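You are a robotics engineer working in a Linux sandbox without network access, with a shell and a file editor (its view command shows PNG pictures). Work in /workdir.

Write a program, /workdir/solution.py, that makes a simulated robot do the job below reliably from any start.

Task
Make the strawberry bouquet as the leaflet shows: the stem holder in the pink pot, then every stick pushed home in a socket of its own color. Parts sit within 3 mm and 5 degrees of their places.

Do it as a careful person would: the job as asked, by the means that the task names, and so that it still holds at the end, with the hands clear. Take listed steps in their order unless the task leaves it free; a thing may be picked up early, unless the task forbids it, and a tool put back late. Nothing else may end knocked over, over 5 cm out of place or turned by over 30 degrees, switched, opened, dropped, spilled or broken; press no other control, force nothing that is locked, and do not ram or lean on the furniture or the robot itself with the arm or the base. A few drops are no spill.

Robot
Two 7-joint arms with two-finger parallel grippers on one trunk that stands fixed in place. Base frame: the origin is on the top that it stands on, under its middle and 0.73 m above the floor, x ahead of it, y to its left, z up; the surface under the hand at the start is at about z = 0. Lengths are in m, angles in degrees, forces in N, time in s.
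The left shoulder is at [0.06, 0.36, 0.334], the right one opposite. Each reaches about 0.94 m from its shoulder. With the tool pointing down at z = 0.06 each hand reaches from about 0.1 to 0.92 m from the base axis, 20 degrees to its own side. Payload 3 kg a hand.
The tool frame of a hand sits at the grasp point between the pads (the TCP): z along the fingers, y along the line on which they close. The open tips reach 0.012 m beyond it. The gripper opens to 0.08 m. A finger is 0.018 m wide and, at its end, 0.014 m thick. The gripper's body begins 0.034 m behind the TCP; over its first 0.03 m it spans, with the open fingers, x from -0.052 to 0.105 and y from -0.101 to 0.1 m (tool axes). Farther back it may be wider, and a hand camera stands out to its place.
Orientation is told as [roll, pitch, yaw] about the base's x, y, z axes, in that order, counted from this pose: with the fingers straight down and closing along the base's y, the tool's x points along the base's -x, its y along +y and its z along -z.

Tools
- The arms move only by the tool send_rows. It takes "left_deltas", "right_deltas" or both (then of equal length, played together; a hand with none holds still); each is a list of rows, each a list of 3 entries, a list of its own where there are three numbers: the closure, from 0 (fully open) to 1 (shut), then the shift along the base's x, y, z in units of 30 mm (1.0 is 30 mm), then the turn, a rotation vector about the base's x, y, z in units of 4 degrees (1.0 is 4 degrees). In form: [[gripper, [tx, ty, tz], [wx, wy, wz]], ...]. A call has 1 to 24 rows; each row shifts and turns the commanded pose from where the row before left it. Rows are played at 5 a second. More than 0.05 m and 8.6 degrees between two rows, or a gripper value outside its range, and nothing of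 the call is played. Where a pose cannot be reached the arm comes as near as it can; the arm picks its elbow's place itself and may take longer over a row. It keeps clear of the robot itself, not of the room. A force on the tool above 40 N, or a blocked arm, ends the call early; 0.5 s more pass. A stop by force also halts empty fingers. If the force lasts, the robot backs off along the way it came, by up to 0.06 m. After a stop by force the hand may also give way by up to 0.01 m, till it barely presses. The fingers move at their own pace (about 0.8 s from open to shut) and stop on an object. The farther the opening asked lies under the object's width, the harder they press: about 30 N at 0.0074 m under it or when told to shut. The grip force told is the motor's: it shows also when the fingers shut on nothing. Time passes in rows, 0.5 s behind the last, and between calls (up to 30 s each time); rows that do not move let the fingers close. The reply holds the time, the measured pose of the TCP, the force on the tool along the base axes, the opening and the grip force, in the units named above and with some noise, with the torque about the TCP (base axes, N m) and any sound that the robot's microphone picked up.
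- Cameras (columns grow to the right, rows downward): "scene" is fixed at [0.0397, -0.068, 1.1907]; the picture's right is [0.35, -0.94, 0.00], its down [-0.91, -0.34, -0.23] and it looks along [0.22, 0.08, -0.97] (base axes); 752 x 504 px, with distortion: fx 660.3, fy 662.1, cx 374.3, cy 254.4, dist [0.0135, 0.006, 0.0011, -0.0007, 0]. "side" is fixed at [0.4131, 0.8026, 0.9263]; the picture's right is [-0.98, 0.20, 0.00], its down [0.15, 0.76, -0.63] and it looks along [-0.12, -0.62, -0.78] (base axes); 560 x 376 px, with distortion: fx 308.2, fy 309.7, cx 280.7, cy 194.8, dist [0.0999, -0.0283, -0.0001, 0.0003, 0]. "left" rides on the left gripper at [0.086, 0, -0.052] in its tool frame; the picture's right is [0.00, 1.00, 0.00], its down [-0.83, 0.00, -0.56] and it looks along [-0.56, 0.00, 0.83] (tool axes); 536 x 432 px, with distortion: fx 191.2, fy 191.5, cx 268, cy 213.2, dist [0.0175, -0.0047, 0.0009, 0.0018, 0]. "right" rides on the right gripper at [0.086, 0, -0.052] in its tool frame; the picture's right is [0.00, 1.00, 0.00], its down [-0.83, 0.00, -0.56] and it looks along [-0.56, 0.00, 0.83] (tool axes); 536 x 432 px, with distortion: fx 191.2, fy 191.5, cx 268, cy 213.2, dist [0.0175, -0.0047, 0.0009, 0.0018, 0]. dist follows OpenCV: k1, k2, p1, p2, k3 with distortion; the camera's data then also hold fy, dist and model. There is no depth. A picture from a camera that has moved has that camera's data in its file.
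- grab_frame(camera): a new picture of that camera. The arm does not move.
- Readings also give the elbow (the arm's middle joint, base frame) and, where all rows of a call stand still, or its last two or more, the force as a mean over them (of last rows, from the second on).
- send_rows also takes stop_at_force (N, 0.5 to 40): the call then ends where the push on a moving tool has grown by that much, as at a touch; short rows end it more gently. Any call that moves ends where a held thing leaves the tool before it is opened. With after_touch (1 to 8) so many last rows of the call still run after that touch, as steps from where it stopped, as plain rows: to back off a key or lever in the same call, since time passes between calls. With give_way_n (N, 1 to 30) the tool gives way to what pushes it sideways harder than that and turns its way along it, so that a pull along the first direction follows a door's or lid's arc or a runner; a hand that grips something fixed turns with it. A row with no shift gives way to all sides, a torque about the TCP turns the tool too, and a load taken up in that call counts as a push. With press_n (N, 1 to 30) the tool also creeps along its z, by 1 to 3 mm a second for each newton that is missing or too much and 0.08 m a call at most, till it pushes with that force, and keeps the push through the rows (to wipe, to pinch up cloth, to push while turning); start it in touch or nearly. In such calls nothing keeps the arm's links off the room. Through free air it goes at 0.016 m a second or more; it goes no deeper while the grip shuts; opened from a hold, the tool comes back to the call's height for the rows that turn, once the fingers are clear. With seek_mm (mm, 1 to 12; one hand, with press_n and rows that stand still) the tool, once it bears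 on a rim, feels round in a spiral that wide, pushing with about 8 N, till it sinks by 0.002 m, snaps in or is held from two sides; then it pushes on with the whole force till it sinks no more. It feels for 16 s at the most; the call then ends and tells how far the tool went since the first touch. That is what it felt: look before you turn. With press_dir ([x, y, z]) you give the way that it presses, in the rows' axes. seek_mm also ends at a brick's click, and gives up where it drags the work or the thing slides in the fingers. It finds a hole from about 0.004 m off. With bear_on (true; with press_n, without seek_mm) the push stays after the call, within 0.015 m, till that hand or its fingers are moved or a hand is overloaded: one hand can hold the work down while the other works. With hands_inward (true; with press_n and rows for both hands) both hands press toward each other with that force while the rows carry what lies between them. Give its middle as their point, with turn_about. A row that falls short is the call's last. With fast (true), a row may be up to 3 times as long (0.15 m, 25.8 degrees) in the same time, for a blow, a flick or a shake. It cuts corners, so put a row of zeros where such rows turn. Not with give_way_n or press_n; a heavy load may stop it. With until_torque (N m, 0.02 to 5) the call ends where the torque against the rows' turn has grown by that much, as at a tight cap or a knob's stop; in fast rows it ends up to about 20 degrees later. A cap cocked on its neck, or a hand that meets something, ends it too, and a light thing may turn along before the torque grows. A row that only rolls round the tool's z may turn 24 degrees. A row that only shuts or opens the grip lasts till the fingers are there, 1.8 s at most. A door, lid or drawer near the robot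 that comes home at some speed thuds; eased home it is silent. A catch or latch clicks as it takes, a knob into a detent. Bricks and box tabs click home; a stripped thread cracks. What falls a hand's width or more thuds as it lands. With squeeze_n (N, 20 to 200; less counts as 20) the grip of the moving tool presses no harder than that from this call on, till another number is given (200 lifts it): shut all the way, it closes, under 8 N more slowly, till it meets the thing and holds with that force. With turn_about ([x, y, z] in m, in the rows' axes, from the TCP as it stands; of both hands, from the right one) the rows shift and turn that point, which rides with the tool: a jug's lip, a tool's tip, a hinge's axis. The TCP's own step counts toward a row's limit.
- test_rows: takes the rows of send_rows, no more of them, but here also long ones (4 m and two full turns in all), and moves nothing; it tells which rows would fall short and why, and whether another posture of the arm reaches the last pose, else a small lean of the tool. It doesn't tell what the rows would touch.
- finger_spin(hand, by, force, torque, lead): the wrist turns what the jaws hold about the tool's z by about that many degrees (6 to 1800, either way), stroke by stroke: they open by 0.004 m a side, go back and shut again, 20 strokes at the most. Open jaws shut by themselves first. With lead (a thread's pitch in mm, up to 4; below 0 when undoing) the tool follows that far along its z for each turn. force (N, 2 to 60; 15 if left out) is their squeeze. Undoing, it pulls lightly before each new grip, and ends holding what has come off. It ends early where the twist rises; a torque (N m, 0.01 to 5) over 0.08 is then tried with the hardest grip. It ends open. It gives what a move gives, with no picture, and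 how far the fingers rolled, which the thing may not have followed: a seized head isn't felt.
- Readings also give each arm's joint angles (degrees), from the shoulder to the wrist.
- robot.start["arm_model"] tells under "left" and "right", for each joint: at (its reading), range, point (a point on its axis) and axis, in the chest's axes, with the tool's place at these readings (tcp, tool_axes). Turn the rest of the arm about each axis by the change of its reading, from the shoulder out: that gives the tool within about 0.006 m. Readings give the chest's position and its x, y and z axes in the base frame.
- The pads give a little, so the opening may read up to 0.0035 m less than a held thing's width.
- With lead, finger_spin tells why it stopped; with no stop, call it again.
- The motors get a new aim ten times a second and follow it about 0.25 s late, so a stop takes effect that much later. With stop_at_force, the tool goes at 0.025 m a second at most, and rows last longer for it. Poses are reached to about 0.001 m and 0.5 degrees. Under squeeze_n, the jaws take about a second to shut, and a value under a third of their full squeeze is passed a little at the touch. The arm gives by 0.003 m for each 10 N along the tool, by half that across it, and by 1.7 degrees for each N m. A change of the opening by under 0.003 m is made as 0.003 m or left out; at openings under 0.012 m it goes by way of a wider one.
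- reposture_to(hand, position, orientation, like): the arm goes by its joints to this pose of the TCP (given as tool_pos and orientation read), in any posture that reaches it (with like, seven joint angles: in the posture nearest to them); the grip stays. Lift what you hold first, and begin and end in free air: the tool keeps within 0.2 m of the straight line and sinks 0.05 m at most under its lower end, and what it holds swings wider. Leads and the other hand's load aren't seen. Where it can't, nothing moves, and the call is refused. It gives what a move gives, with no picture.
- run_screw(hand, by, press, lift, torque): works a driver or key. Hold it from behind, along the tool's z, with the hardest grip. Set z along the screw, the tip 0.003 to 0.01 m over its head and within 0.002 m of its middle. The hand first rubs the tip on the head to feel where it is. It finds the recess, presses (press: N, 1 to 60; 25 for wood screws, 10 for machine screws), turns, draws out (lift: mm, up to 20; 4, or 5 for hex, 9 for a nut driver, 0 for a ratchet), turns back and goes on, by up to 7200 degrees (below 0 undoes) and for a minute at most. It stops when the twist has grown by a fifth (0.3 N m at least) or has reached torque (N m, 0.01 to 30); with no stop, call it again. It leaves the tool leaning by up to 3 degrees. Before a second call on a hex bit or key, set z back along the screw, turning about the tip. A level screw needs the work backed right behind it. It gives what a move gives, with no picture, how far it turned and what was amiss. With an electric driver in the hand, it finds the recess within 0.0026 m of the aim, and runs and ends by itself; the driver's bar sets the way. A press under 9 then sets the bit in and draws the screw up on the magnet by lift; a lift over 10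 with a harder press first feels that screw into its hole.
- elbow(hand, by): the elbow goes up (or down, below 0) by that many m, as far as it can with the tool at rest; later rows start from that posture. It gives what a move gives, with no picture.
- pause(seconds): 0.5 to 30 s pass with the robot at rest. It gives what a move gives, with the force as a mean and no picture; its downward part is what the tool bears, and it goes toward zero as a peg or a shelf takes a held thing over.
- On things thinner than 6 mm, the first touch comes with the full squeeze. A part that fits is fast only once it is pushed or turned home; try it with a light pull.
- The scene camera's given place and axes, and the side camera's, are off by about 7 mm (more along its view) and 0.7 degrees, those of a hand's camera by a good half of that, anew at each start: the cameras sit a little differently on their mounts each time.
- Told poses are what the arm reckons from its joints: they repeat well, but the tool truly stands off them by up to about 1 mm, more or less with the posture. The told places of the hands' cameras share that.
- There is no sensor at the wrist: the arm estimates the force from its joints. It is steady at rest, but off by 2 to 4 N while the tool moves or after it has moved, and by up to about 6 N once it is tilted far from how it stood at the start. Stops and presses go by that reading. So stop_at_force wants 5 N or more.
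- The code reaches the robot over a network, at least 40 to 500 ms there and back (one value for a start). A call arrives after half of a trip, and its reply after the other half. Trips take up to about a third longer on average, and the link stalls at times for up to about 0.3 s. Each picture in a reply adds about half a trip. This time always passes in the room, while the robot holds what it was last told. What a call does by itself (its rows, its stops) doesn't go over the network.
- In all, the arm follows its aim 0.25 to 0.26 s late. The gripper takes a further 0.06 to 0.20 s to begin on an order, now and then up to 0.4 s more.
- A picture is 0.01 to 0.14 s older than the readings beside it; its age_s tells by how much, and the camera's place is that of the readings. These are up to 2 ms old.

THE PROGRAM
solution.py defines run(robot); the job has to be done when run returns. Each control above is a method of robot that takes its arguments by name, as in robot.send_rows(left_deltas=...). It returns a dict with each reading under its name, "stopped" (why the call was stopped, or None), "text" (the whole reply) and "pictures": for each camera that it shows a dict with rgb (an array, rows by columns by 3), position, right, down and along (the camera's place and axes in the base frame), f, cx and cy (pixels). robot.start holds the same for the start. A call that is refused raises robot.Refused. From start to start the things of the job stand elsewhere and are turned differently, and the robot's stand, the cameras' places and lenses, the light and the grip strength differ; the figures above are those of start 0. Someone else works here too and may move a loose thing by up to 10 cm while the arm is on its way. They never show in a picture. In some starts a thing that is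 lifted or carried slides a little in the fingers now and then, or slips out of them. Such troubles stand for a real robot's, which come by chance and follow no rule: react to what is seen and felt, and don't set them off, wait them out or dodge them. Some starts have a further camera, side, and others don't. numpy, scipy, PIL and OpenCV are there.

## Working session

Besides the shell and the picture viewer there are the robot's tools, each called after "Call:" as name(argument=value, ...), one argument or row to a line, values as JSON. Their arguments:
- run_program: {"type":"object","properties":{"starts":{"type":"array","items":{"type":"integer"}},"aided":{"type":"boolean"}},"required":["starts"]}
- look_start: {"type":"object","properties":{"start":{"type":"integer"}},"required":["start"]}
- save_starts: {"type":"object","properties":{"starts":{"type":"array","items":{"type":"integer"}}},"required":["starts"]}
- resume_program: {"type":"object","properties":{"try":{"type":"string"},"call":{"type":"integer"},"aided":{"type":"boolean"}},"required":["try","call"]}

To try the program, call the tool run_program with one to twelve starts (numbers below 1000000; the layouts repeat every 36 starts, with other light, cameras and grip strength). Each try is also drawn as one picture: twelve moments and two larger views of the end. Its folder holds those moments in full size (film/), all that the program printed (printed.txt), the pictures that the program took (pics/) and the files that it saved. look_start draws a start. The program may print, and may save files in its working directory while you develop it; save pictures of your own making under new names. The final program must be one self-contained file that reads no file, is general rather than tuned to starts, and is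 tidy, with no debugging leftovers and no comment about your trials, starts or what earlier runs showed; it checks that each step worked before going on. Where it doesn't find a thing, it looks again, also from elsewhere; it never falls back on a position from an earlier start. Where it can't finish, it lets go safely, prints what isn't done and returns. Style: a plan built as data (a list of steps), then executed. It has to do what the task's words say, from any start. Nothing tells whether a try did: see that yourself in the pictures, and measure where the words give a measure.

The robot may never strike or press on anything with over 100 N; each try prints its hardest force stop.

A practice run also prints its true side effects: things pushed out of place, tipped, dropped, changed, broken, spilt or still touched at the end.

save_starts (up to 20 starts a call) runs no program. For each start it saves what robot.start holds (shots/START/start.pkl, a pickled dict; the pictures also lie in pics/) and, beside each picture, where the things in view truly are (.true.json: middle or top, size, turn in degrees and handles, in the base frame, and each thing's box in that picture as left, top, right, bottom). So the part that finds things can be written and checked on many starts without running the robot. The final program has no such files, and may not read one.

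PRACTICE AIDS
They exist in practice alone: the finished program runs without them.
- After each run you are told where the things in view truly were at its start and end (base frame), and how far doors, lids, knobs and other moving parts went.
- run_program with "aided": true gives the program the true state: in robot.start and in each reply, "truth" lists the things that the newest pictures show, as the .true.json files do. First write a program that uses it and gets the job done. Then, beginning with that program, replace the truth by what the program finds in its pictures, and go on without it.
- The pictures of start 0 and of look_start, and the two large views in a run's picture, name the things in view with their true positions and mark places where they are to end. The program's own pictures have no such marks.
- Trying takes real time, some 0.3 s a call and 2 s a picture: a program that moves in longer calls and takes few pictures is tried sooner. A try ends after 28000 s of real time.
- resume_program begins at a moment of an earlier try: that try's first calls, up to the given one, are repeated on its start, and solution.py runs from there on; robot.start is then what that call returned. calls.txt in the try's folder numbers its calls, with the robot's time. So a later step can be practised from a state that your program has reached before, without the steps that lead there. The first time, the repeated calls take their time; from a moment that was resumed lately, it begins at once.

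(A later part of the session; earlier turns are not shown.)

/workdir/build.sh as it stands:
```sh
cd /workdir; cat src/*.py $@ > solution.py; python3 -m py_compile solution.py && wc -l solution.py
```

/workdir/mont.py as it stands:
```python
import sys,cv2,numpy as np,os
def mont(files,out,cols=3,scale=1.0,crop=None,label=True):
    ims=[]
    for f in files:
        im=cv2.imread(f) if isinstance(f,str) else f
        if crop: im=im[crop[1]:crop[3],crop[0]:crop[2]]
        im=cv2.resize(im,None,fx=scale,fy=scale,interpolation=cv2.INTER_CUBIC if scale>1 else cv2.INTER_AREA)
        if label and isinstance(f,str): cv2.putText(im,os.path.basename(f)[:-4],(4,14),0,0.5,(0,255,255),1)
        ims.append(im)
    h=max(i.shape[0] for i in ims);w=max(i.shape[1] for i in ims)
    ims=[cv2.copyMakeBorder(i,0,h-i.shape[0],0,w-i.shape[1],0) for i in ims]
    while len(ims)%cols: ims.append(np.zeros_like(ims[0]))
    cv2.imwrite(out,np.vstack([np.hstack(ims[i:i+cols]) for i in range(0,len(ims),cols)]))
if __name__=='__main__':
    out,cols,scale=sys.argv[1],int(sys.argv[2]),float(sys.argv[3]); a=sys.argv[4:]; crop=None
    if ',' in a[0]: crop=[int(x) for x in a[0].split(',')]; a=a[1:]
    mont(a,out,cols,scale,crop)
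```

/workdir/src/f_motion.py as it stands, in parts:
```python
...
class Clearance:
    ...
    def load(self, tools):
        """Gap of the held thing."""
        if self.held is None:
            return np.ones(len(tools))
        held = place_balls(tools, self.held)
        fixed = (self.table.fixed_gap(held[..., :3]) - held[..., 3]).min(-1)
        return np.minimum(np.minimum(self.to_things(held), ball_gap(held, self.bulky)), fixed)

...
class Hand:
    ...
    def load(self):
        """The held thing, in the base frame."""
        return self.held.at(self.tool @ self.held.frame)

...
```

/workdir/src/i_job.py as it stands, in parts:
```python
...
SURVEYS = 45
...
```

View /workdir/runs/043_start310/film.png

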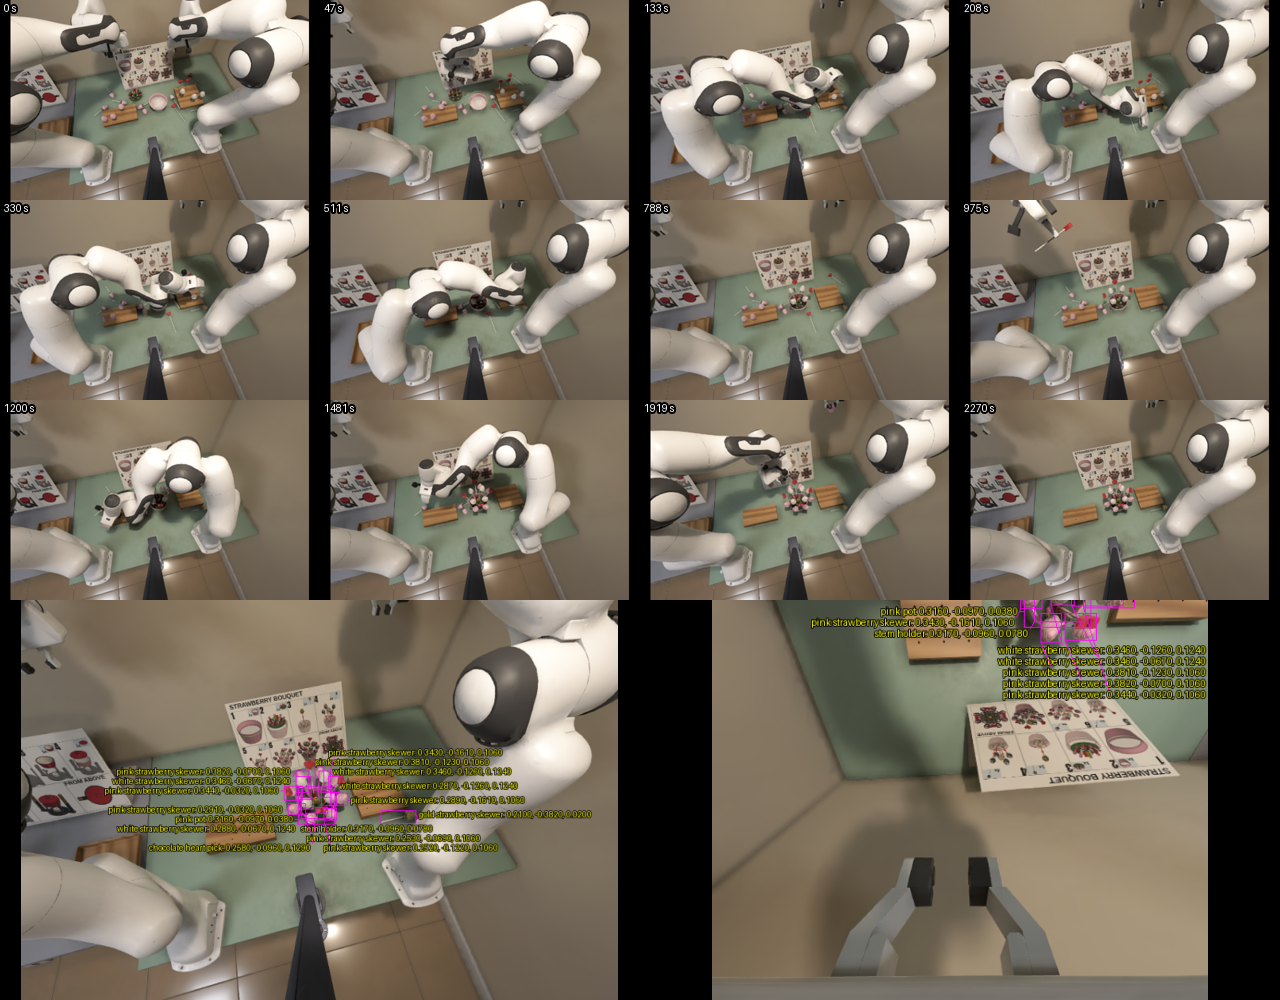

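View /workdir/runs/043_start321/film.png

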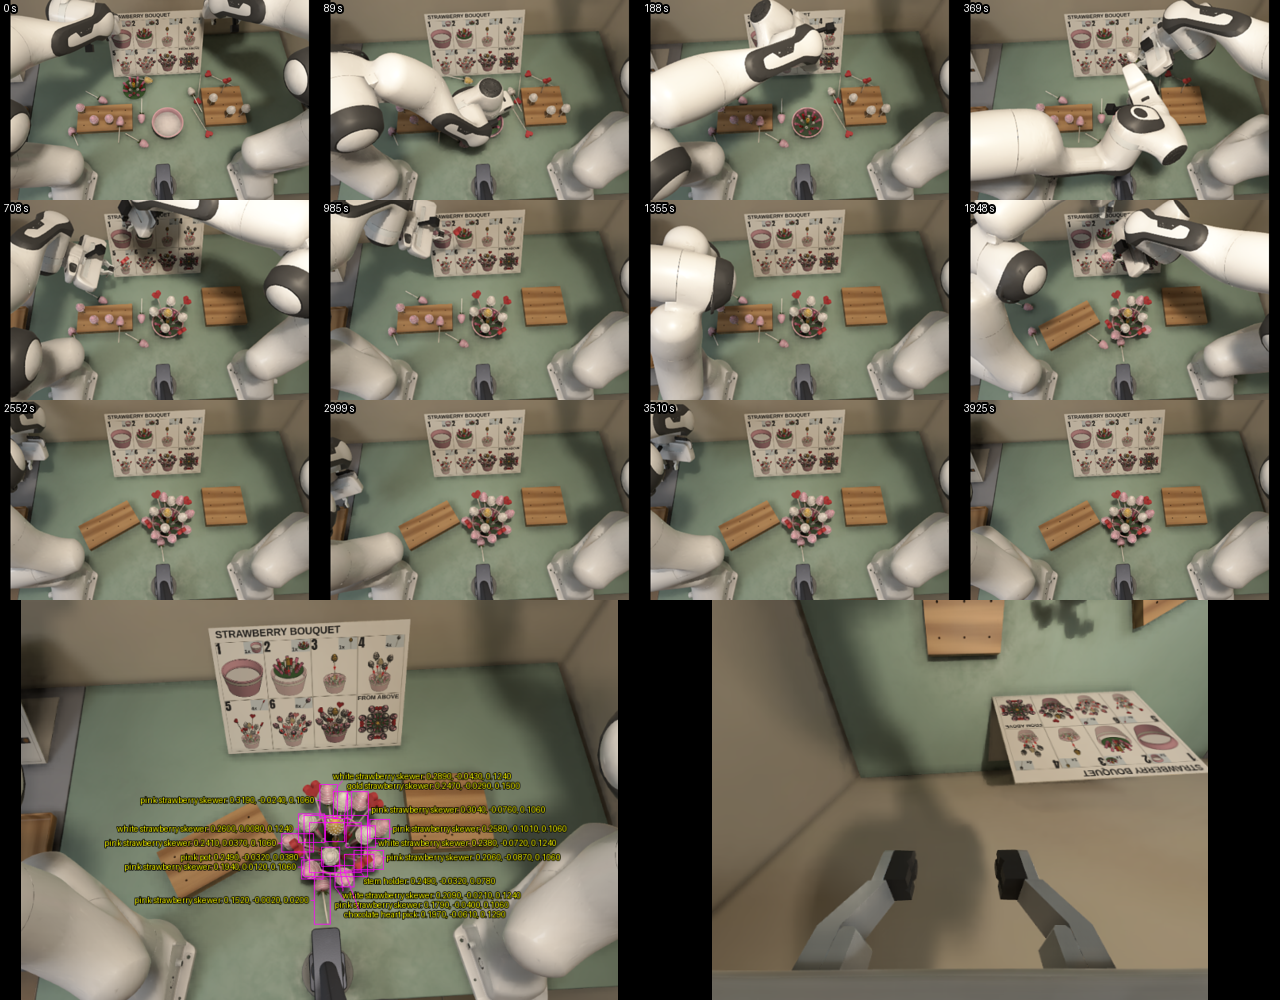

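```bash
cd /workdir; cat runs/043_start310/printed.txt | uniq -c | head -30; head -5 runs/043_start310/calls.txt; ls runs/043_start310; ls runs/043_start310/pics | head -5; cat dev/hook.py; cat dev/cl.py dev/p.py; ls dev
```

```text
     25 Another way is needed: the left hand was held up (refused: out of reach).
      6 Another way is needed: the stick has slid in the fingers.
      1 Setback: a thing is not where it was seen.
      1 Setback: the left hand was held up (the arm took another posture).
      1 Another way is needed: the stick has slid in the fingers.
      4 Another way is needed: the stick has turned in the fingers.
      3 Another way is needed: the stick has slid in the fingers.
      5 Another way is needed: the stick has turned in the fingers.
      1 Another way is needed: the stick is not where it was between the hands.
      2 Setback: the left hand did not get hold.
      2 Another way is needed: the stick is not where it was between the hands.
      1 Another way is needed: the stick has slid in the fingers.
      1 Not done: 1 of the sockets for a gold strawberry are empty.
1 2.9 s reposture_to
2 5.2 s reposture_to
3 7.3 s reposture_to
4 7.5 s grab_frame
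5 8.8 s reposture_to
calls.txt
film
film.png
pics
printed.txt
solution.py
000_left.json
000_left.png
000_right.json
000_right.png
000_scene.json


# ======== development hook (not part of the final program)
import pickle as _pk, time as _tm, traceback as _tb
_run = run
_L = dict(calls=[], events=[], pics=0, truth=None, t=0)
def _say(*a): print('%d' % _L['t'], *a, flush=True)
def _r(v, n=1): return str((np.round(np.asarray(v, float), n) + 0).tolist()).replace(' ', '').replace('0.', '.' if n > 1 else '0.')
class _Rec:
    def __init__(s, robot): s._robot = robot; s.start = robot.start; s.Refused = robot.Refused
    def __getattr__(s, name):
        def f(**kw):
            r = getattr(s._robot, name)(**kw)
            keep = {k: v for k, v in r.items() if k != 'pictures'}
            if name == 'grab_frame':
                _L['pics'] += 1; _L['truth'] = r.get('truth')
                keep['pictures'] = {c: {k: v for k, v in p.items() if k != 'rgb'} for c, p in r['pictures'].items()}
            _L['t'] = r.get('time_s', _L['t']); _L['calls'].append((name, kw, keep))
            return r
        return f
def _true(thing, frame=None):
    if not _L['truth']: return ''
    t = thing.at(thing.frame if frame is None else frame)
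    if t.kind:
        c = [x for x in _L['truth'] if x['name'].startswith(t.kind.name)]
        if not c: return 'true ?'
        d = [t.tip + t.axis * x['size'][2] / 2 - x['centre'] for x in c]; i = int(np.argmin(norm(np.array(d))))
        return 'err %s tilt %.0f' % (_r(d[i] * 1e3), np.degrees(np.arccos(t.axis[2])) - c[i]['tilt']) if norm(d[i]) < .05 else 'true ?'
    c = [x for x in _L['truth'] if x['name'] == ('stem holder' if len(t.solids) > 1 else 'pink pot')]
    return 'err %s' % _r((t.position + t.axis * c[0]['size'][2] / 2 - c[0]['centre']) * 1e3) if c else 'true ?'
def _name(t): return t.kind.colour if t.kind else 'holder' if len(t.solids) > 1 else 'rack' if t.solids[0].colour == 'wood' else 'pot'
def _thing(t): return dict(name=_name(t), frame=t.frame, hinge=t.hinge, leeway=t.leeway, racked=bool(t.rack), socket=getattr(t, 'socket', None))
def _view(v): return dict(pic=v.pic, told=v.told, cam=v.camera.frame, green=v.green, shaded=v.shaded, wobble=v.wobble.frame, open=cv2.imencode('.png', (v.open > .5).astype('u1'))[1])
def _wrap(cls, name):
    def deco(g):
        f = getattr(cls, name); setattr(cls, name, lambda self, *a, **k: g(f, self, *a, **k))
    return deco
@_wrap(Workplace, 'look')
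def _(f, s, *a, **k):
    v = f(s, *a, **k); v.pic = _L['pics']; v.green = v.camera.green; return v
def _ev(t, v): return 'ev %.2f %s' % (evidence(t, v), _r([*support(t, [v], .5), coloured(t, v)] if t.kind else [], 2))
@_wrap(Workplace, 'call')
def _(f, s, c, **k):
    r = f(s, c, **k)
    if r and 'force' not in r: _say('   stop:', r[:150]); _L['events'].append(dict(what='stop', call=c, args=k, calls=len(_L['calls']), text=r))
    return r
@_wrap(Workplace, 'survey')
def _(f, s):
    n = _L['pics']
    try: f(s)
    except Setback: raise
    except Exception: print('BUG', _tb.format_exc()); raise
    T = s.table
    _say('SURVEY pics %d-%d' % (n + 1, _L['pics']), 'sticks', len(T.sticks), 'loose', sum(not x.standing for x in T.sticks), 'planted', sum(x.socket is not None for x in T.sticks), 'seated', T.seated)
    _L['events'].append(dict(what='survey', pics=(n + 1, _L['pics']), calls=len(_L['calls']), cams={h: (s.cameras[h].frame, s.cameras[h].green) for h in HANDS}, held=[h.held and _thing(h.held) for h in s.hands.values()], walls=(T.right, T.left, T.front), pot=T.pot.frame, holder=T.holder and T.holder.frame, racks=[r.frame for r in T.racks], leaflet=T.leaflet.frame, sticks=[(KINDS.index(x.kind), x.frame, bool(x.rack), x.socket) for x in T.sticks]))
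@_wrap(Workplace, 'spot')
def _(f, s, t, view, *g, **k):
    if 'play' in k: return f(s, t, view, *g, **k)
    b = t.at(g[0][0]) if g else t; r = f(s, t, view, *g, **k); x = r or b; V = s.shown(t, view, x)
    _say('    see#%d' % view.pic, _name(t), '' if r else 'NOT SEEN', _ev(x, V), 'd', _r((x.position - b.position) * 1e3), '%.0fdeg' % (angle_between(x.axis, b.axis) / DEG), _true(x))
    _L['events'].append(dict(what='find', before=_thing(b), after=_thing(x), ok=bool(r), views=[_view(V)], truth=_L['truth'])); return r
@_wrap(Workplace, 'stands')
def _(f, s, t, view):
    b = t.at(t.frame); V = s.shown(t, view); r = f(s, t, view)
    _say('    stands#%d' % view.pic, r, _ev(t, V), 'lean %.1f' % (angle_between(t.axis, b.axis) / DEG), 'roll %.1f' % ((offset(s.table.home(t.socket), t.frame)[1] @ t.axis / DEG + 90) % 180 - 90) if t.kind.flat else '', _true(t))
    _L['events'].append(dict(what='find', before=_thing(b), after=_thing(t), ok=bool(r), views=[_view(V)], truth=_L['truth'])); return r
@_wrap(Workplace, 'refit_hold')
def _(f, s, h, view, re, *g):
    b = h.held; tool = h.tool; t, V = f(s, h, view, re, *g)
    _say('    hold#%d' % view.pic, 'was %.2f' % evidence(b, V), _ev(t, V), *(('at', _r(t.position * 1e3), 'tip', _r(t.tip * 1e3 if t.kind else t.axis * 57), _true(t, tool @ t.frame)) if len(re) > 3 else ()), *(('dtip', _r((t.tip - b.tip) * 1e3), 'TIP' if shows_tip(V, t) else '') if t.kind else ()))
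    _L['events'].append(dict(what='hold', before=_thing(b), after=_thing(t), views=[_view(V)], tool=tool, truth=_L['truth'])); return t, V
@_wrap(Workplace, 'look_across')
def _(f, s, h):
    v = _L['across'] = f(s, h); return v
@_wrap(Workplace, 'find_load')
def _(f, s, h):
    b = h.load; r = f(s, h); x = h.load; v = _L.pop('across')
    if v is None: _say('    across: no viewpoint'); return r
    V = s.shown(h.held, v, x); d = (invert(h.tool) @ v.frame)[:3, 3]
    _say('    across#%d' % v.pic, _name(x), '' if r else 'NOT SEEN', 'ev %.2f' % evidence(x, V, .1), _r([*support(x, [V], .1), coloured(x, V)], 2), 'd', _r((x.position - b.position) @ h.tool[:3, :3] * 1e3), '%.0fdeg' % (angle_between(x.axis, b.axis) / DEG), 'eye', _r(d, 2), _true(x))
    _L['events'].append(dict(what='across', before=_thing(b), after=_thing(x), ok=bool(r), views=[_view(V)], hand=h.name, tool=h.tool, calls=len(_L['calls']), truth=_L['truth'])); return r
@_wrap(Job, 'take_aim')
def _(f, s, w, far):
    r = f(s, w, far); m = r[0].frame @ SOCKETS[w.socket][1]; d = w.hand.load.tip - m[:3, 3]; x = unit(across(w.hand.tool[:3, 0], m[:3, 2]))
    if not far: _say('    off', _r(np.array([d @ x, d @ np.cross(m[:3, 2], x), d @ m[:3, 2]]) * 1e3), 'ang %.1f' % (angle_between(w.hand.load.axis, m[:3, 2]) / DEG))
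    return r
@_wrap(Job, 'ease')
def _(f, s, h, goal, *a, **k):
    r = f(s, h, goal, *a, **k)
    if r: _say('    touch short %.1f' % (r * 1e3))
    return r
def _grasp(what, w, t): _say(what, w.hand.name, _name(t), _r(t.position, 3), 'set', _r(w.grasp.settings / GRASP_UNITS, 0).replace('.0', ''), 'cost %.1f' % w.cost, 'exit', w.exit and len(w.exit), 'call', len(_L['calls']))
@_wrap(Job, 'pick')
def _(f, s, w):
    _grasp('  PICK', w, w.thing); return f(s, w)
@_wrap(Job, 'go_in')
def _(f, s, w, seen):
    if not w.exit: _grasp('  TAKE', w, w.thing)
    return f(s, w, seen)
@_wrap(Job, 'shut')
def _(f, s, w, *a):
    r = f(s, w, *a); _say('    shut %.1f of %.1f' % (w.hand.opening * 1e3, w.grasp.width * 1e3), 'grips', s.readings['left_grip_force'], s.readings['right_grip_force']); return r
@_wrap(Job, 'drag')
def _(f, s, w):
    _say('DRAG', w.hand.name, _name(w.thing), _r(w.thing.position, 3), 'by', _r(w.exit[0], 3), 'z', _r(w.tool[:3, 2], 2), 'cost %.1f' % w.cost, 'call', len(_L['calls'])); return f(s, w)
@_wrap(Planner, 'draw_pot')
def _(f, s, *a):
    w = f(s, *a)
    if w: _say('DRAW', w.hand.name, _r(w.thing.position, 3), 'by', _r(w.exit[0], 3), 'at', _r(w.tool[:3, 3] - w.thing.position, 3), 'cost %.1f' % w.cost, 'call', len(_L['calls']))
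    return w
@_wrap(Job, 'insert')
def _(f, s, w):
    _say('  INSERT', w.hand.name, w.socket, 'cost %.1f' % w.cost, 'call', len(_L['calls'])); return f(s, w)
@_wrap(Job, 'leave_standing')
def _(f, s, h, t):
    if h.held: _L['events'].append(dict(what='release', hand=h.name, thing=_thing(h.load)))
    else: _say('    REGRIP %.1f' % (h.opening * 1e3))
    return f(s, h, t)
@_wrap(Job, 'set_down')
def _(f, s, w, t):
    _say('  SET DOWN', _r(t[:3, 3], 3), 'call', len(_L['calls'])); return f(s, w, t)
@_wrap(Job, 'release')
def _(f, s, h, *a):
    if h.held: _L['events'].append(dict(what='release', hand=h.name, thing=_thing(h.load)))
    return f(s, h, *a)
_wt = work_through
def work_through(*a):
    try: return _wt(*a)
    except Setback: raise
    except Exception: print('BUG', _tb.format_exc()); raise
def run(robot):
    import sys, io
    out, t0 = sys.stdout, _tm.process_time()
    sys.stdout = log = open('log.txt', 'w')
    try: _run(_Rec(robot))
    except Exception: print(_tb.format_exc())
    finally: sys.stdout = out
    log.close(); text = open('log.txt').read()
    _pk.dump(dict(start={k: v for k, v in robot.start.items()}, **_L), open('rec.pkl', 'wb'))
    lines = text.splitlines()
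    print('\n'.join(l[:110] for l in lines if l[:1].isalpha())[-300:]); print('t %.0f cpu %.0f calls %d pics %d mem %d' % (_L['t'], _tm.process_time() - t0, len(_L['calls']), _L['pics'], __import__('resource').getrusage(0).ru_maxrss / 1024))
import pickle,sys,numpy as np
R=pickle.load(open(f'runs/{sys.argv[1]}/rec.pkl','rb'))
for i in range(int(sys.argv[2]),int(sys.argv[3])):
    c,kw,r=R['calls'][i]
    if c=='grab_frame': print(i+1,c,kw['camera']); continue
    h=kw.get('hand') or ('left' if 'left_deltas' in kw else 'right'); d=kw.get(h+'_deltas')
    print(i+1,r['time_s'],c[:6],h,d and (len(d),round(d[0][0],2),(np.sum([x[1] for x in d],0)*30).round(1).tolist()),{k:v for k,v in kw.items() if k[-2:]=='_n' or 'force' in k},r[h+'_tool_pos'],r[h+'_force'],r[h+'_opening'],str(r['stopped'] or '')[:90])
exec(open('dev/rec.py').read())
R=rec(sys.argv[1]); pic(R,1)
ims=[]
for i in map(int,sys.argv[2:]):
    im=cv2.imread(R['F'][i]); cv2.putText(im,'#%d %s'%(i,R['F'][i].split('/')[-1]),(4,16),0,.6,(0,255,255),2); ims.append(im)
from mont import mont
mont(ims,'v/a.png',3 if len(ims)>4 else 2,1.0)
aim.py
all_find.sh
calls.py
cl.py
col.py
col2.py
drift.py
e1.py
env.py
ex4.py
ex5.py
fake.py
fake0.py
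h_drag.py
heads.py
hold.py
holdpic.py
holds.py
hook.py
maps.py
mount.py
only_pot.py
p.py
par.sh
rec.py
refus.py
refused.py
replay.py
rolls.py
savetab.py
sb.py
shapecal.py
show.py
sub.py
survey0.py
survey1.py
t1.py
t_192.py
t_angle.py
t_arm.py
t_dir.py
t_ev.py
t_final.py
t_find.py
t_first.py
t_hold.py
t_hold2.py
t_lift.py
t_marg.py
t_meet.py
t_mem.py
t_open.py
t_pick.py
t_plant.py
t_plant2.py
t_post.py
t_post2.py
t_pot.py
t_rack.py
t_ref.py
t_ref2.py
t_resurvey.py
t_retab.py
t_self.py
t_seq.py
t_slips.py
t_sock.py
t_sock2.py
t_sock3.py
t_surv.py
t_turn.py
t_walls.py
t_why.py
why.py
```

```bash
cd /workdir; cat dev/rec.py dev/env.py; sed -n 1,60p dev/t_resurvey.py; cat dev/only_pot.py; cat dev/h_drag.py | head -30
```

```text
exec(open('/workdir/dev/env.py').read())
def rec(run): 
    d=glob.glob(f'/workdir/runs/{run}')[0]; R=pickle.load(open(d+'/rec.pkl','rb')); R['dir']=d; return R
KBY={k.colour:k for k in KINDS}
def pic(R,i):
    if 'P' not in R:
        R['P']=[None]+[next(iter(rep['pictures'].items())) for c,kw,rep in R['calls'] if c=='grab_frame']
        R['F']=[None]+[f for f in sorted(glob.glob(R['dir']+'/pics/*.png'),key=lambda f:int(f.split('/')[-1].split('_')[0])) if not f.split('/')[-1].startswith('000')]
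    p=dict(R['P'][i][1]); p['rgb']=cv2.imread(R['F'][i])[...,::-1].copy(); return p
def mkview(R,d):
    c=Camera(); c.frame=d['cam']; c.green=d['green']; p=pic(R,d['pic']); v=View(p,c); v.told=d['told']; v.shaded=d.get('shaded',False); v.open=cv2.imdecode(d['open'],0).astype('f4'); v.rgb=cv2.undistort(p['rgb'],v.lens,np.array(p['dist'])); v.pic=d['pic']; return v
def mkthing(d):
    t=make_holder(d['frame']) if d['name']=='holder' else make_pot(d['frame']) if d['name']=='pot' else Stick(KBY[d['name']],d['frame'],d['racked'],d['socket'])
    t.hinge=d['hinge']; t.leeway=d['leeway']; return t
def events(R,what,pics=None): return [e for e in R['events'] if e['what']==what and (pics is None or e['views'][-1]['pic'] in pics)]
def show(R,e,size=110,scale=3,gain=1.3,which='after'):
    v=mkview(R,e['views'][-1]); t=mkthing(e[which]); im=draw(v,[t],scale,gain=gain)
    px=v.project(t.balls()[:,:3])[0].clip(0,[535,431]); c=((px.min(0)+px.max(0))/2).clip(size,[536-size,432-size]).astype(int)
    im=im[(c[1]-size)*scale:(c[1]+size)*scale,(c[0]-size)*scale:(c[0]+size)*scale].copy(); cv2.putText(im,'%s#%d'%(e['what'],v.pic),(4,16),0,.6,(0,255,255),2); return im
def table_of(e):
    T=Table(*e['walls']); T.pot=make_pot(e['pot']); T.holder=make_holder(e['holder']) if e['holder'] is not None else None; T.leaflet=make_leaflet(e['leaflet'])
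    T.racks=[make_block(f,np.array(h)*RACK_PITCH) for f,h in zip(e['racks'],RACK_HOLES)]; T.sticks=[Stick(KINDS[i],f,r,s) for i,f,r,s in e['sticks']]; return T
def readings(R,n):
    return next(rep for c,kw,rep in R['calls'][:n][::-1] if c!='grab_frame')
class _Replay:
    class Refused(Exception): pass
    def __init__(s,R): s.R=R; s.start=R['start']
    def grab_frame(s,camera): return dict(pictures={camera:pic(s.R,s.n)})
def survey_of(R,e,fresh=False):
    """the views of a recorded survey, the held things and the table before it"""
    P=_Replay(R); W=Job(P); n=0; V=[]
    S=events(R,'survey'); i=[x['calls'] for x in S].index(e['calls'])
    if i and not fresh:
        for h in HANDS: W.cameras[h].frame,W.cameras[h].green=S[i-1]['cams'][h]
    for h,d in zip(HANDS,e['held']):
        if d: W.hands[h].held=mkthing(d)
    for c,kw,rep in R['calls'][:e['calls']]:
        if c!='grab_frame': W.readings=rep; continue
        n+=1
        if n>=e['pics'][0]:
            P.n=n; v=W.look(W.hands[kw['camera']]); v.paint_balls(v.open,v.bodies,MM); p=pic(R,n); v.rgb=cv2.undistort(p['rgb'],v.lens,np.array(p['dist'])); v.pic=n; v.truth=rep.get('truth'); V.append(v)
    return V,[h.held for h in W.hands.values() if h.held]
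import os,sys,time,pickle,glob; sys.path.insert(0,'/workdir')
from lib0 import truth
from mont import mont
for _f in sorted(glob.glob('/workdir/src/*.py')): exec(compile(open(_f).read(),_f,'exec'))
np.set_printoptions(precision=3,suppress=True,linewidth=170)
_tb=StickSearch.take_best
def _take_best(s,guesses,needed,*a):
    hv=s.head_votes; n=len(s.table.sticks); last={}
    def rec_(g): v=hv(g); last.update(zip(g,v)); return v
    s.head_votes=rec_; _tb(s,guesses,needed,*a); del s.head_votes
    for x in s.table.sticks[n:]: x.score=last[x]*(1 if x.standing else np.sqrt(support(x,nearest_views(s.views,x.position)).prod()))
    s.table.rest=getattr(s.table,'rest',[])+[(needed,max([v for x,v in last.items() if x not in s.table.sticks and x.standing and all(norm(x.position-f.position)>.018 for f in s.table.sticks)],default=0))]
StickSearch.take_best=_take_best
def survey_views(k):
    st,out=pickle.load(open(f'/workdir/data/{k}.pkl','rb'))
    cams={h:Camera() for h in('left','right','scene','side')}; V=[]
    arms={h:Arm(h,st) for h in HANDS}
    E={h:(camera_frame(st['pictures'][h])-pose(st[h+'_tool_pos'],Rotation.from_euler('xyz',st[h+'_orientation'],degrees=True).as_matrix()@TOOL_DOWN)@CAMERA_MOUNT)[:3,3] for h in HANDS}
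    for h,p,r in out:
        v=View(p,cams[h]); v.rgb=cv2.undistort(p['rgb'],v.lens,p['dist']); v.name=h
        if h in HANDS: v.told=shifted(v.told,-E[h])
        if h in HANDS:
            v.hide_gripper(v.told@invert(CAMERA_MOUNT),r[h+'_opening'])
            for a in arms.values():
                b=a.balls(np.array(r[a.name+'_joint angles'])*DEG*a.sense,.08)
                v.paint_balls(v.open,b if a.name!=h else b[:17])
            v.paint_balls(v.open,POLE)
        V.append(v)
    return st,[v for v in V if v.name in HANDS],cams,[v for v in V if v.name not in HANDS]
def draw(v,things,scale=2,reach=2,gain=1.3):
    im=cv2.resize(np.clip(v.rgb[...,::-1]*gain*(.6+.4*v.open[...,None]),0,255).astype('u1'),None,fx=scale,fy=scale,interpolation=cv2.INTER_CUBIC)
    for t in things:
        S=sight(v,t,reach);P,N,o,tr=[np.concatenate([getattr(x,a) for x in S]) for a in('points','normals','offsets','trust')]; px=v.project(place(t.frame,P))[0]
        for p,n,oo,x in zip(px,N,o,tr):
            q=np.clip((p+.5)*scale-.5,-999,9999).round().astype(int)
            cv2.circle(im,(int(q[0]),int(q[1])),1 if scale>1.5 else 0,(0,255,0) if x>.5 and abs(oo)<1 else (0,255,255) if x>.5 else (255,60,0),-1)
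    return im
def load_table(k):
    d=pickle.load(open(f'/workdir/data/T{k}.pkl','rb')); T=Table(*d['walls'])
    T.pot=make_pot(d['pot']);T.holder=make_holder(d['holder']);T.leaflet=make_leaflet(d['leaflet'])
    T.racks=[make_block(f,np.array(h)*RACK_PITCH) for f,h in zip(d['racks'],RACK_HOLES)]
    T.sticks=[Stick(KINDS[i],f,r) for i,f,r in d['sticks']]
    return T
class Full:
    def __init__(s,n=9): s.n=n
    def planted(s,kind): return s.n
def top_map(T,extra=(),s=520,label=''):
    im=np.full((int(.68*s),int(1.25*s),3),(150,180,150),'u1')
    def px(p): return int((.68-p[1])*s),int((.72-p[0])*s)
    col={'gold':(0,200,230),'white':(255,255,255),'red':(0,0,200),'pink':(200,150,255)}
    B=[(b,(60,100,150)) for t in T.racks+T.next_door[:1] for b in t.balls()]+[(b,(120,120,120)) for t in(T.leaflet,T.next_door[1]) for b in t.balls()]+[(b,(170,130,220)) for b in T.pot.balls()]+[(b,(30,120,30)) for b in T.holder.balls()]+[(b,col[t.kind.colour]) for t in T.sticks for b in t.balls()]+[(b,(90,40,40)) for b in extra]
    for b,c in sorted(B,key=lambda x:x[0][2]+x[0][3]): cv2.circle(im,px(b),max(1,int(b[3]*s)),c,-1)
    cv2.putText(im,label,(4,20),0,.7,(0,0,0),2)
    return im
from lib0 import load
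class FH:
    def __init__(s,name,st): s.name=name; s.arm=Arm(name,st); s.posture=rest_posture(s.arm); s.held=None; s.opening=.08
def fake_hands(k):
    st=load(k); return {h:FH(h,st) for h in HANDS}
exec(open('dev/rec.py').read())
R=rec(sys.argv[1]); S=events(R,'survey')
for i in map(int,sys.argv[2:]):
    V,H=survey_of(R,S[i]); t=time.time(); T=read_table(V,H,table_of(S[max(i-1,0)]))
    print(i,'%.0fs'%(time.time()-t),len(T.sticks),' '.join('%s%s%.2f'%(s.kind.colour[0],s.position.round(2)[:2],s.score) for s in T.sticks if not s.standing and s.kind.colour in('gold','white')),flush=True)
PLAN = PLAN[:2]; POT_PLAY = 0.09; ELBOW_ROOM = 0.42


# ======== development hook (not part of the final program)
import pickle as _pk, time as _tm, traceback as _tb
_run = run
_L = dict(calls=[], events=[], pics=0, truth=None, t=0)
def _say(*a): print('%d' % _L['t'], *a, flush=True)
def _r(v, n=1): return str((np.round(np.asarray(v, float), n) + 0).tolist()).replace(' ', '').replace('0.', '.' if n > 1 else '0.')
class _Rec:
    def __init__(s, robot): s._robot = robot; s.start = robot.start; s.Refused = robot.Refused
    def __getattr__(s, name):
        def f(**kw):
            r = getattr(s._robot, name)(**kw)
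            keep = {k: v for k, v in r.items() if k != 'pictures'}
            if name == 'grab_frame':
                _L['pics'] += 1; _L['truth'] = r.get('truth')
                keep['pictures'] = {c: {k: v for k, v in p.items() if k != 'rgb'} for c, p in r['pictures'].items()}
            _L['t'] = r.get('time_s', _L['t']); _L['calls'].append((name, kw, keep))
            return r
        return f
def _true(thing, frame=None):
    if not _L['truth']: return ''
    t = thing.at(thing.frame if frame is None else frame)
    if t.kind:
        c = [x for x in _L['truth'] if x['name'].startswith(t.kind.name)]
        if not c: return 'true ?'
        d = [t.tip + t.axis * x['size'][2] / 2 - x['centre'] for x in c]; i = int(np.argmin(norm(np.array(d))))
        return 'err %s tilt %.0f' % (_r(d[i] * 1e3), np.degrees(np.arccos(t.axis[2])) - c[i]['tilt']) if norm(d[i]) < .05 else 'true ?'
    c = [x for x in _L['truth'] if x['name'] == ('stem holder' if len(t.solids) > 1 else 'pink pot')]
    return 'err %s' % _r((t.position + t.axis * c[0]['size'][2] / 2 - c[0]['centre']) * 1e3) if c else 'true ?'
```

```bash
cd /workdir && sed -n 60,130p runs/043_start310/calls.txt | awk '{printf "%s:%s:%s ", $1,$2,substr($4,1,4)}'; echo; ls runs/043_start310/pics | grep png | sed -n 1,60p | tr '\n' ' '; cat runs/043_start310/pics/020_*.json; ls runs | grep -E "start(22|58|94|130|166|202|238|274)$"
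```

```text
60:113.2:send 61:115.6:send 62:117.7:send 63:118.9:repo 64:119.1:grab 65:121.6:send 66:123.7:send 67:125.6:repo 68:127.6:repo 69:130.2:repo 70:132.7:repo 71:135.2:repo 72:136.8:repo 73:137.8:send 74:138.0:grab 75:139.9:send 76:141.5:send 77:143.3:send 78:145.0:repo 79:145.1:grab 80:147.3:send 81:149.1:send 82:151.0:repo 83:152.8:repo 84:155.1:repo 85:157.7:repo 86:159.0:repo 87:160.0:send 88:160.2:grab 89:162.2:send 90:163.8:send 91:166.3:repo 92:168.8:repo 93:170.2:repo 94:170.3:grab 95:172.4:send 96:174.2:send 97:176.2:send 98:177.6:repo 99:180.2:repo 100:182.8:repo 101:183.9:repo 102:184.0:grab 103:186.4:send 104:186.8:grab 105:187.7:send 106:189.9:send 107:192.1:repo 108:194.7:repo 109:197.3:repo 110:199.8:repo 111:201.5:repo 112:202.6:send 113:202.7:grab 114:204.8:send 115:206.4:send 116:207.9:send 117:209.1:repo 118:210.0:send 119:210.1:grab 120:212.1:send 121:213.8:send 122:215.6:send 123:217.4:repo 124:219.9:repo 125:222.4:repo 126:224.9:repo 127:226.0:repo 128:226.2:grab 129:229.0:send 130:229.1:grab 
000_left.png 000_right.png 000_scene.png 000_side.png 005_left.png 009_left.png 011_left.png 015_left.png 017_left.png 019_left.png 023_left.png 028_right.png 031_right.png 033_right.png 035_right.png 038_right.png 041_right.png 045_right.png 051_left.png 059_left.png 065_left.png 072_left.png 074_left.png 080_left.png 092_left.png 098_left.png 1000_right.png 1002_right.png 1007_right.png 1015_right.png 1018_right.png 1020_right.png 1023_right.png 1025_right.png 1027_right.png 1033_right.png 1039_right.png 1041_right.png 1056_left.png 1062_left.png 1069_left.png 1077_left.png 1082_left.png 1086_left.png 1089_left.png 1094_left.png 109_left.png 1101_left.png 1103_left.png 1107_left.png 1118_left.png 1121_left.png 1123_left.png 1125_left.png 1127_left.png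 1130_left.png 1134_left.png 1138_right.png 1141_right.png 1143_right.png 011_start22
029_start58
030_start94
036_start202cat: 'runs/043_start310/pics/020_*.json': No such file or directory
```

```bash
cd /workdir && cat > dev/upto_gold.py <<'EOF'
PLAN = [replace(s, tries=min(s.tries, 6)) for s in PLAN[:4]]; SURVEYS = 3
EOF
bash build.sh dev/upto_gold.py dev/hook.py; python3 - <<'EOF'
import glob,json,re
d='/workdir/runs/043_start321'
calls=[l.split() for l in open(d+'/calls.txt')]
grabs=[(int(c[0]),float(c[1])) for c in calls if c[3]=='grab_frame']
F=[f for f in sorted(glob.glob(d+'/pics/*.png'),key=lambda f:int(f.split('/')[-1].split('_')[0])) if not f.split('/')[-1].startswith('000')]
print(len(grabs),len(F))
for i,((c,t),f) in enumerate(zip(grabs,F)):
    if 1330<t<1900:
        j=json.load(open(f[:-4]+'.json')); p=j['position']
        print(i,c,int(t),f.split('/')[-1][:-4],[round(x,2) for x in p],end=' | ')
EOF
```

```text
2788 solution.py
649 649
196 774 1332 833_right [0.23, -0.2, 0.33] | 197 777 1334 836_right [0.41, -0.21, 0.3] | 198 780 1337 839_right [0.4, -0.02, 0.33] | 199 782 1339 841_right [0.22, -0.05, 0.36] | 200 784 1341 843_right [0.37, 0.08, 0.33] | 201 788 1355 848_left [0.47, 0.38, 0.14] | 202 790 1358 850_left [0.47, 0.38, 0.09] | 203 803 1383 863_right [0.16, -0.11, 0.44] | 204 809 1391 869_right [0.42, -0.18, 0.56] | 205 821 1416 881_left [0.45, -0.0, 0.56] | 206 826 1427 887_left [0.54, -0.03, 0.56] | 207 831 1437 892_left [0.46, 0.02, 0.5] | 208 844 1461 905_left [0.49, -0.04, 0.46] | 209 851 1473 912_left [0.29, 0.1, 0.22] | 210 853 1475 914_left [0.29, 0.09, 0.19] | 211 858 1483 919_left [0.34, 0.12, 0.21] | 212 864 1497 925_right [0.33, 0.11, 0.2] | 213 869 1509 931_right [0.31, 0.13, 0.24] | 214 876 1524 938_left [0.42, 0.72, 0.3] | 215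 878 1526 940_left [0.18, 0.68, 0.29] | 216 882 1532 944_left [0.57, 0.42, 0.29] | 217 885 1538 947_left [0.44, 0.53, 0.3] | 218 887 1539 949_left [0.29, 0.49, 0.3] | 219 889 1542 951_left [0.28, 0.3, 0.29] | 220 891 1544 953_left [0.42, 0.32, 0.3] | 221 894 1546 956_left [0.4, 0.13, 0.3] | 222 898 1551 960_left [0.23, 0.15, 0.3] | 223 901 1554 963_left [0.28, 0.01, 0.32] | 224 907 1564 969_right [0.56, -0.45, 0.33] | 225 910 1568 972_right [0.18, -0.54, 0.3] | 226 912 1571 974_right [0.15, -0.15, 0.36] | 227 915 1574 977_right [0.43, -0.39, 0.3] | 228 917 1576 979_right [0.25, -0.38, 0.3] | 229 920 1579 982_right [0.22, -0.22, 0.33] | 230 923 1582 986_right [0.41, -0.18, 0.3] | 231 926 1585 989_right [0.39, -0.03, 0.33] | 232 929 1588 992_right [0.16, -0.04, 0.33] | 233 932 1591 995_right [0.33, 0.06, 0.33] | 234 937 1609 1000_right [0.28, 0.16, 0.22] | 235 942 1620 1005_right [0.27, 0.16, 0.26] | 236 944 1624 1007_right [0.25, 0.13, 0.3] | 237 949 1633 1012_right [0.2, -0.07, 0.25] | 238 951 1634 1014_right [0.2, -0.07, 0.25] | 239 956 1640 1019_right [0.2, -0.07, 0.26] | 240 964 1660 1027_right [0.18, 0.32, 0.23] | 241 969 1671 1033_right [0.18, 0.32, 0.27] | 242 971 1674 1035_right [0.19, 0.31, 0.27] | 243 974 1680 1038_right [0.19, 0.04, 0.29] | 244 976 1682 1040_right [0.2, 0.03, 0.26] | 245 981 1689 1045_right [0.2, 0.03, 0.26] | 246 988 1704 1052_right [0.42, -0.11, 0.17] | 247 990 1707 1054_right [0.4, -0.08, 0.14] | 248 995 1718 1059_right [0.4, -0.08, 0.22] | 249 1000 1727 1064_right [0.37, -0.15, 0.1] | 250 1002 1729 1066_right [0.36, -0.13, 0.07] | 251 1007 1733 1071_right [0.36, -0.13, 0.07] | 252 1012 1739 1076_right [0.37, -0.15, 0.04] | 253 1018 1749 1082_right [0.44, 0.34, 0.17] | 254 1027 1771 1092_left [0.22, 0.17, 0.29] | 255 1035 1790 1100_left [0.41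, 0.53, 0.3] | 256 1037 1792 1102_left [0.27, 0.49, 0.3] | 257 1039 1794 1104_left [0.26, 0.32, 0.29] | 258 1041 1796 1106_left [0.43, 0.32, 0.29] | 259 1043 1798 1108_left [0.42, 0.11, 0.3] | 260 1046 1802 1111_left [0.22, 0.12, 0.32] | 261 1049 1805 1114_left [0.35, -0.0, 0.33] | 262 1053 1813 1118_right [0.41, -0.4, 0.3] | 263 1056 1816 1121_right [0.28, -0.37, 0.33] | 264 1058 1818 1123_right [0.23, -0.21, 0.36] | 265 1061 1821 1126_right [0.43, -0.2, 0.3] | 266 1064 1824 1129_right [0.43, -0.02, 0.3] | 267 1067 1827 1132_right [0.19, -0.02, 0.36] | 268 1070 1831 1135_right [0.37, 0.09, 0.33] | 269 1075 1848 1141_left [0.57, 0.1, 0.47] | 270 1078 1852 1144_left [0.42, 0.05, 0.48] | 271 1087 1869 1153_left [0.44, 0.01, 0.42] | 272 1091 1875 1157_left [0.28, -0.25, 0.16] | 273 1093 1878 1159_left [0.28, -0.23, 0.13] | 274 1098 1886 1164_left [0.27, -0.27, 0.16] | 275 1104 1896 1170_left [0.41, 0.5, 0.17] | 
```

Call:
run_program(
  starts=[310],
  aided=true,
)

```text
start 310: the program ran to its end; ended at 296 s after 179 calls; force stops 0; side effects: none; picture: runs/044_start310/film.png
truly, at the start (base frame, m): pink pot middle [0.316, -0.097, 0.038], turned -90.0 degrees; stem holder middle [0.449, 0.06, 0.028], turned -90.0 degrees; gold strawberry skewer middle [0.21, -0.382, 0.02], turned 5.0 degrees; white strawberry skewer middle [0.31, -0.226, 0.022], turned 128.0 degrees; white strawberry skewer middle [0.27, -0.341, 0.077], turned 18.0 degrees; white strawberry skewer middle [0.272, -0.401, 0.077], turned -60.0 degrees; white strawberry skewer middle [0.33, -0.279, 0.077], turned 124.0 degrees; pink strawberry skewer middle [0.27, 0.28, 0.063], turned -114.0 degrees; pink strawberry skewer middle [0.272, 0.221, 0.063], turned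 -98.0 degrees; pink strawberry skewer middle [0.516, 0.252, 0.023], turned -63.0 degrees; pink strawberry skewer middle [0.339, 0.007, 0.022], turned 5.0 degrees; pink strawberry skewer middle [0.37, 0.324, 0.023], turned 43.0 degrees; pink strawberry skewer middle [0.408, 0.183, 0.023], turned -18.0 degrees; pink strawberry skewer middle [0.33, 0.161, 0.063], turned -84.0 degrees; pink strawberry skewer middle [0.317, 0.016, 0.012], turned -87.0 degrees; chocolate heart pick middle [0.221, -0.229, 0.006], turned 108.0 degrees
truly, at the end (base frame, m): pink pot middle [0.316, -0.097, 0.038], turned -90.0 degrees; stem holder middle [0.316, -0.097, 0.078], turned 90.0 degrees; gold strawberry skewer middle [0.21, -0.382, 0.02], turned 5.0 degrees; white strawberry skewer middle [0.31, -0.226, 0.022], turned 128.0 degrees; white strawberry skewer middle [0.27, -0.341, 0.077], turned 18.0 degrees; white strawberry skewer middle [0.272, -0.401, 0.077], turned -60.0 degrees; white strawberry skewer middle [0.33, -0.279, 0.077], turned 124.0 degrees; pink strawberry skewer middle [0.27, 0.28, 0.063], turned -114.0 degrees; pink strawberry skewer middle [0.272, 0.221, 0.063], turned -98.0 degrees; pink strawberry skewer middle [0.516, 0.252, 0.023], turned -63.0 degrees; pink strawberry skewer middle [0.339, 0.007, 0.022], turned 5.0 degrees; pink strawberry skewer middle [0.37, 0.324, 0.023], turned 43.0 degrees; pink strawberry skewer middle [0.408, 0.183, 0.023], turned -18.0 degrees; pink strawberry skewer middle [0.33, 0.161, 0.063], turned -84.0 degrees; pink strawberry skewer middle [0.317, 0.016, 0.012], turned -87.0 degrees; chocolate heart pick middle [0.221, -0.229, 0.006], turned 108.0 degrees
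d: out of reach).
Not done: the last look over the bouquet.
Not done: 1 of the sockets for a gold strawberry are empty.
Not done: 4 of the sockets for a white strawberry are empty.
Not done: 4 of the sockets for a chocolate heart are empty.
Not done: 8 of the sockets for a pink strawberry are empty.
t 295 cpu 50 calls 179 pics 53 mem 268
```

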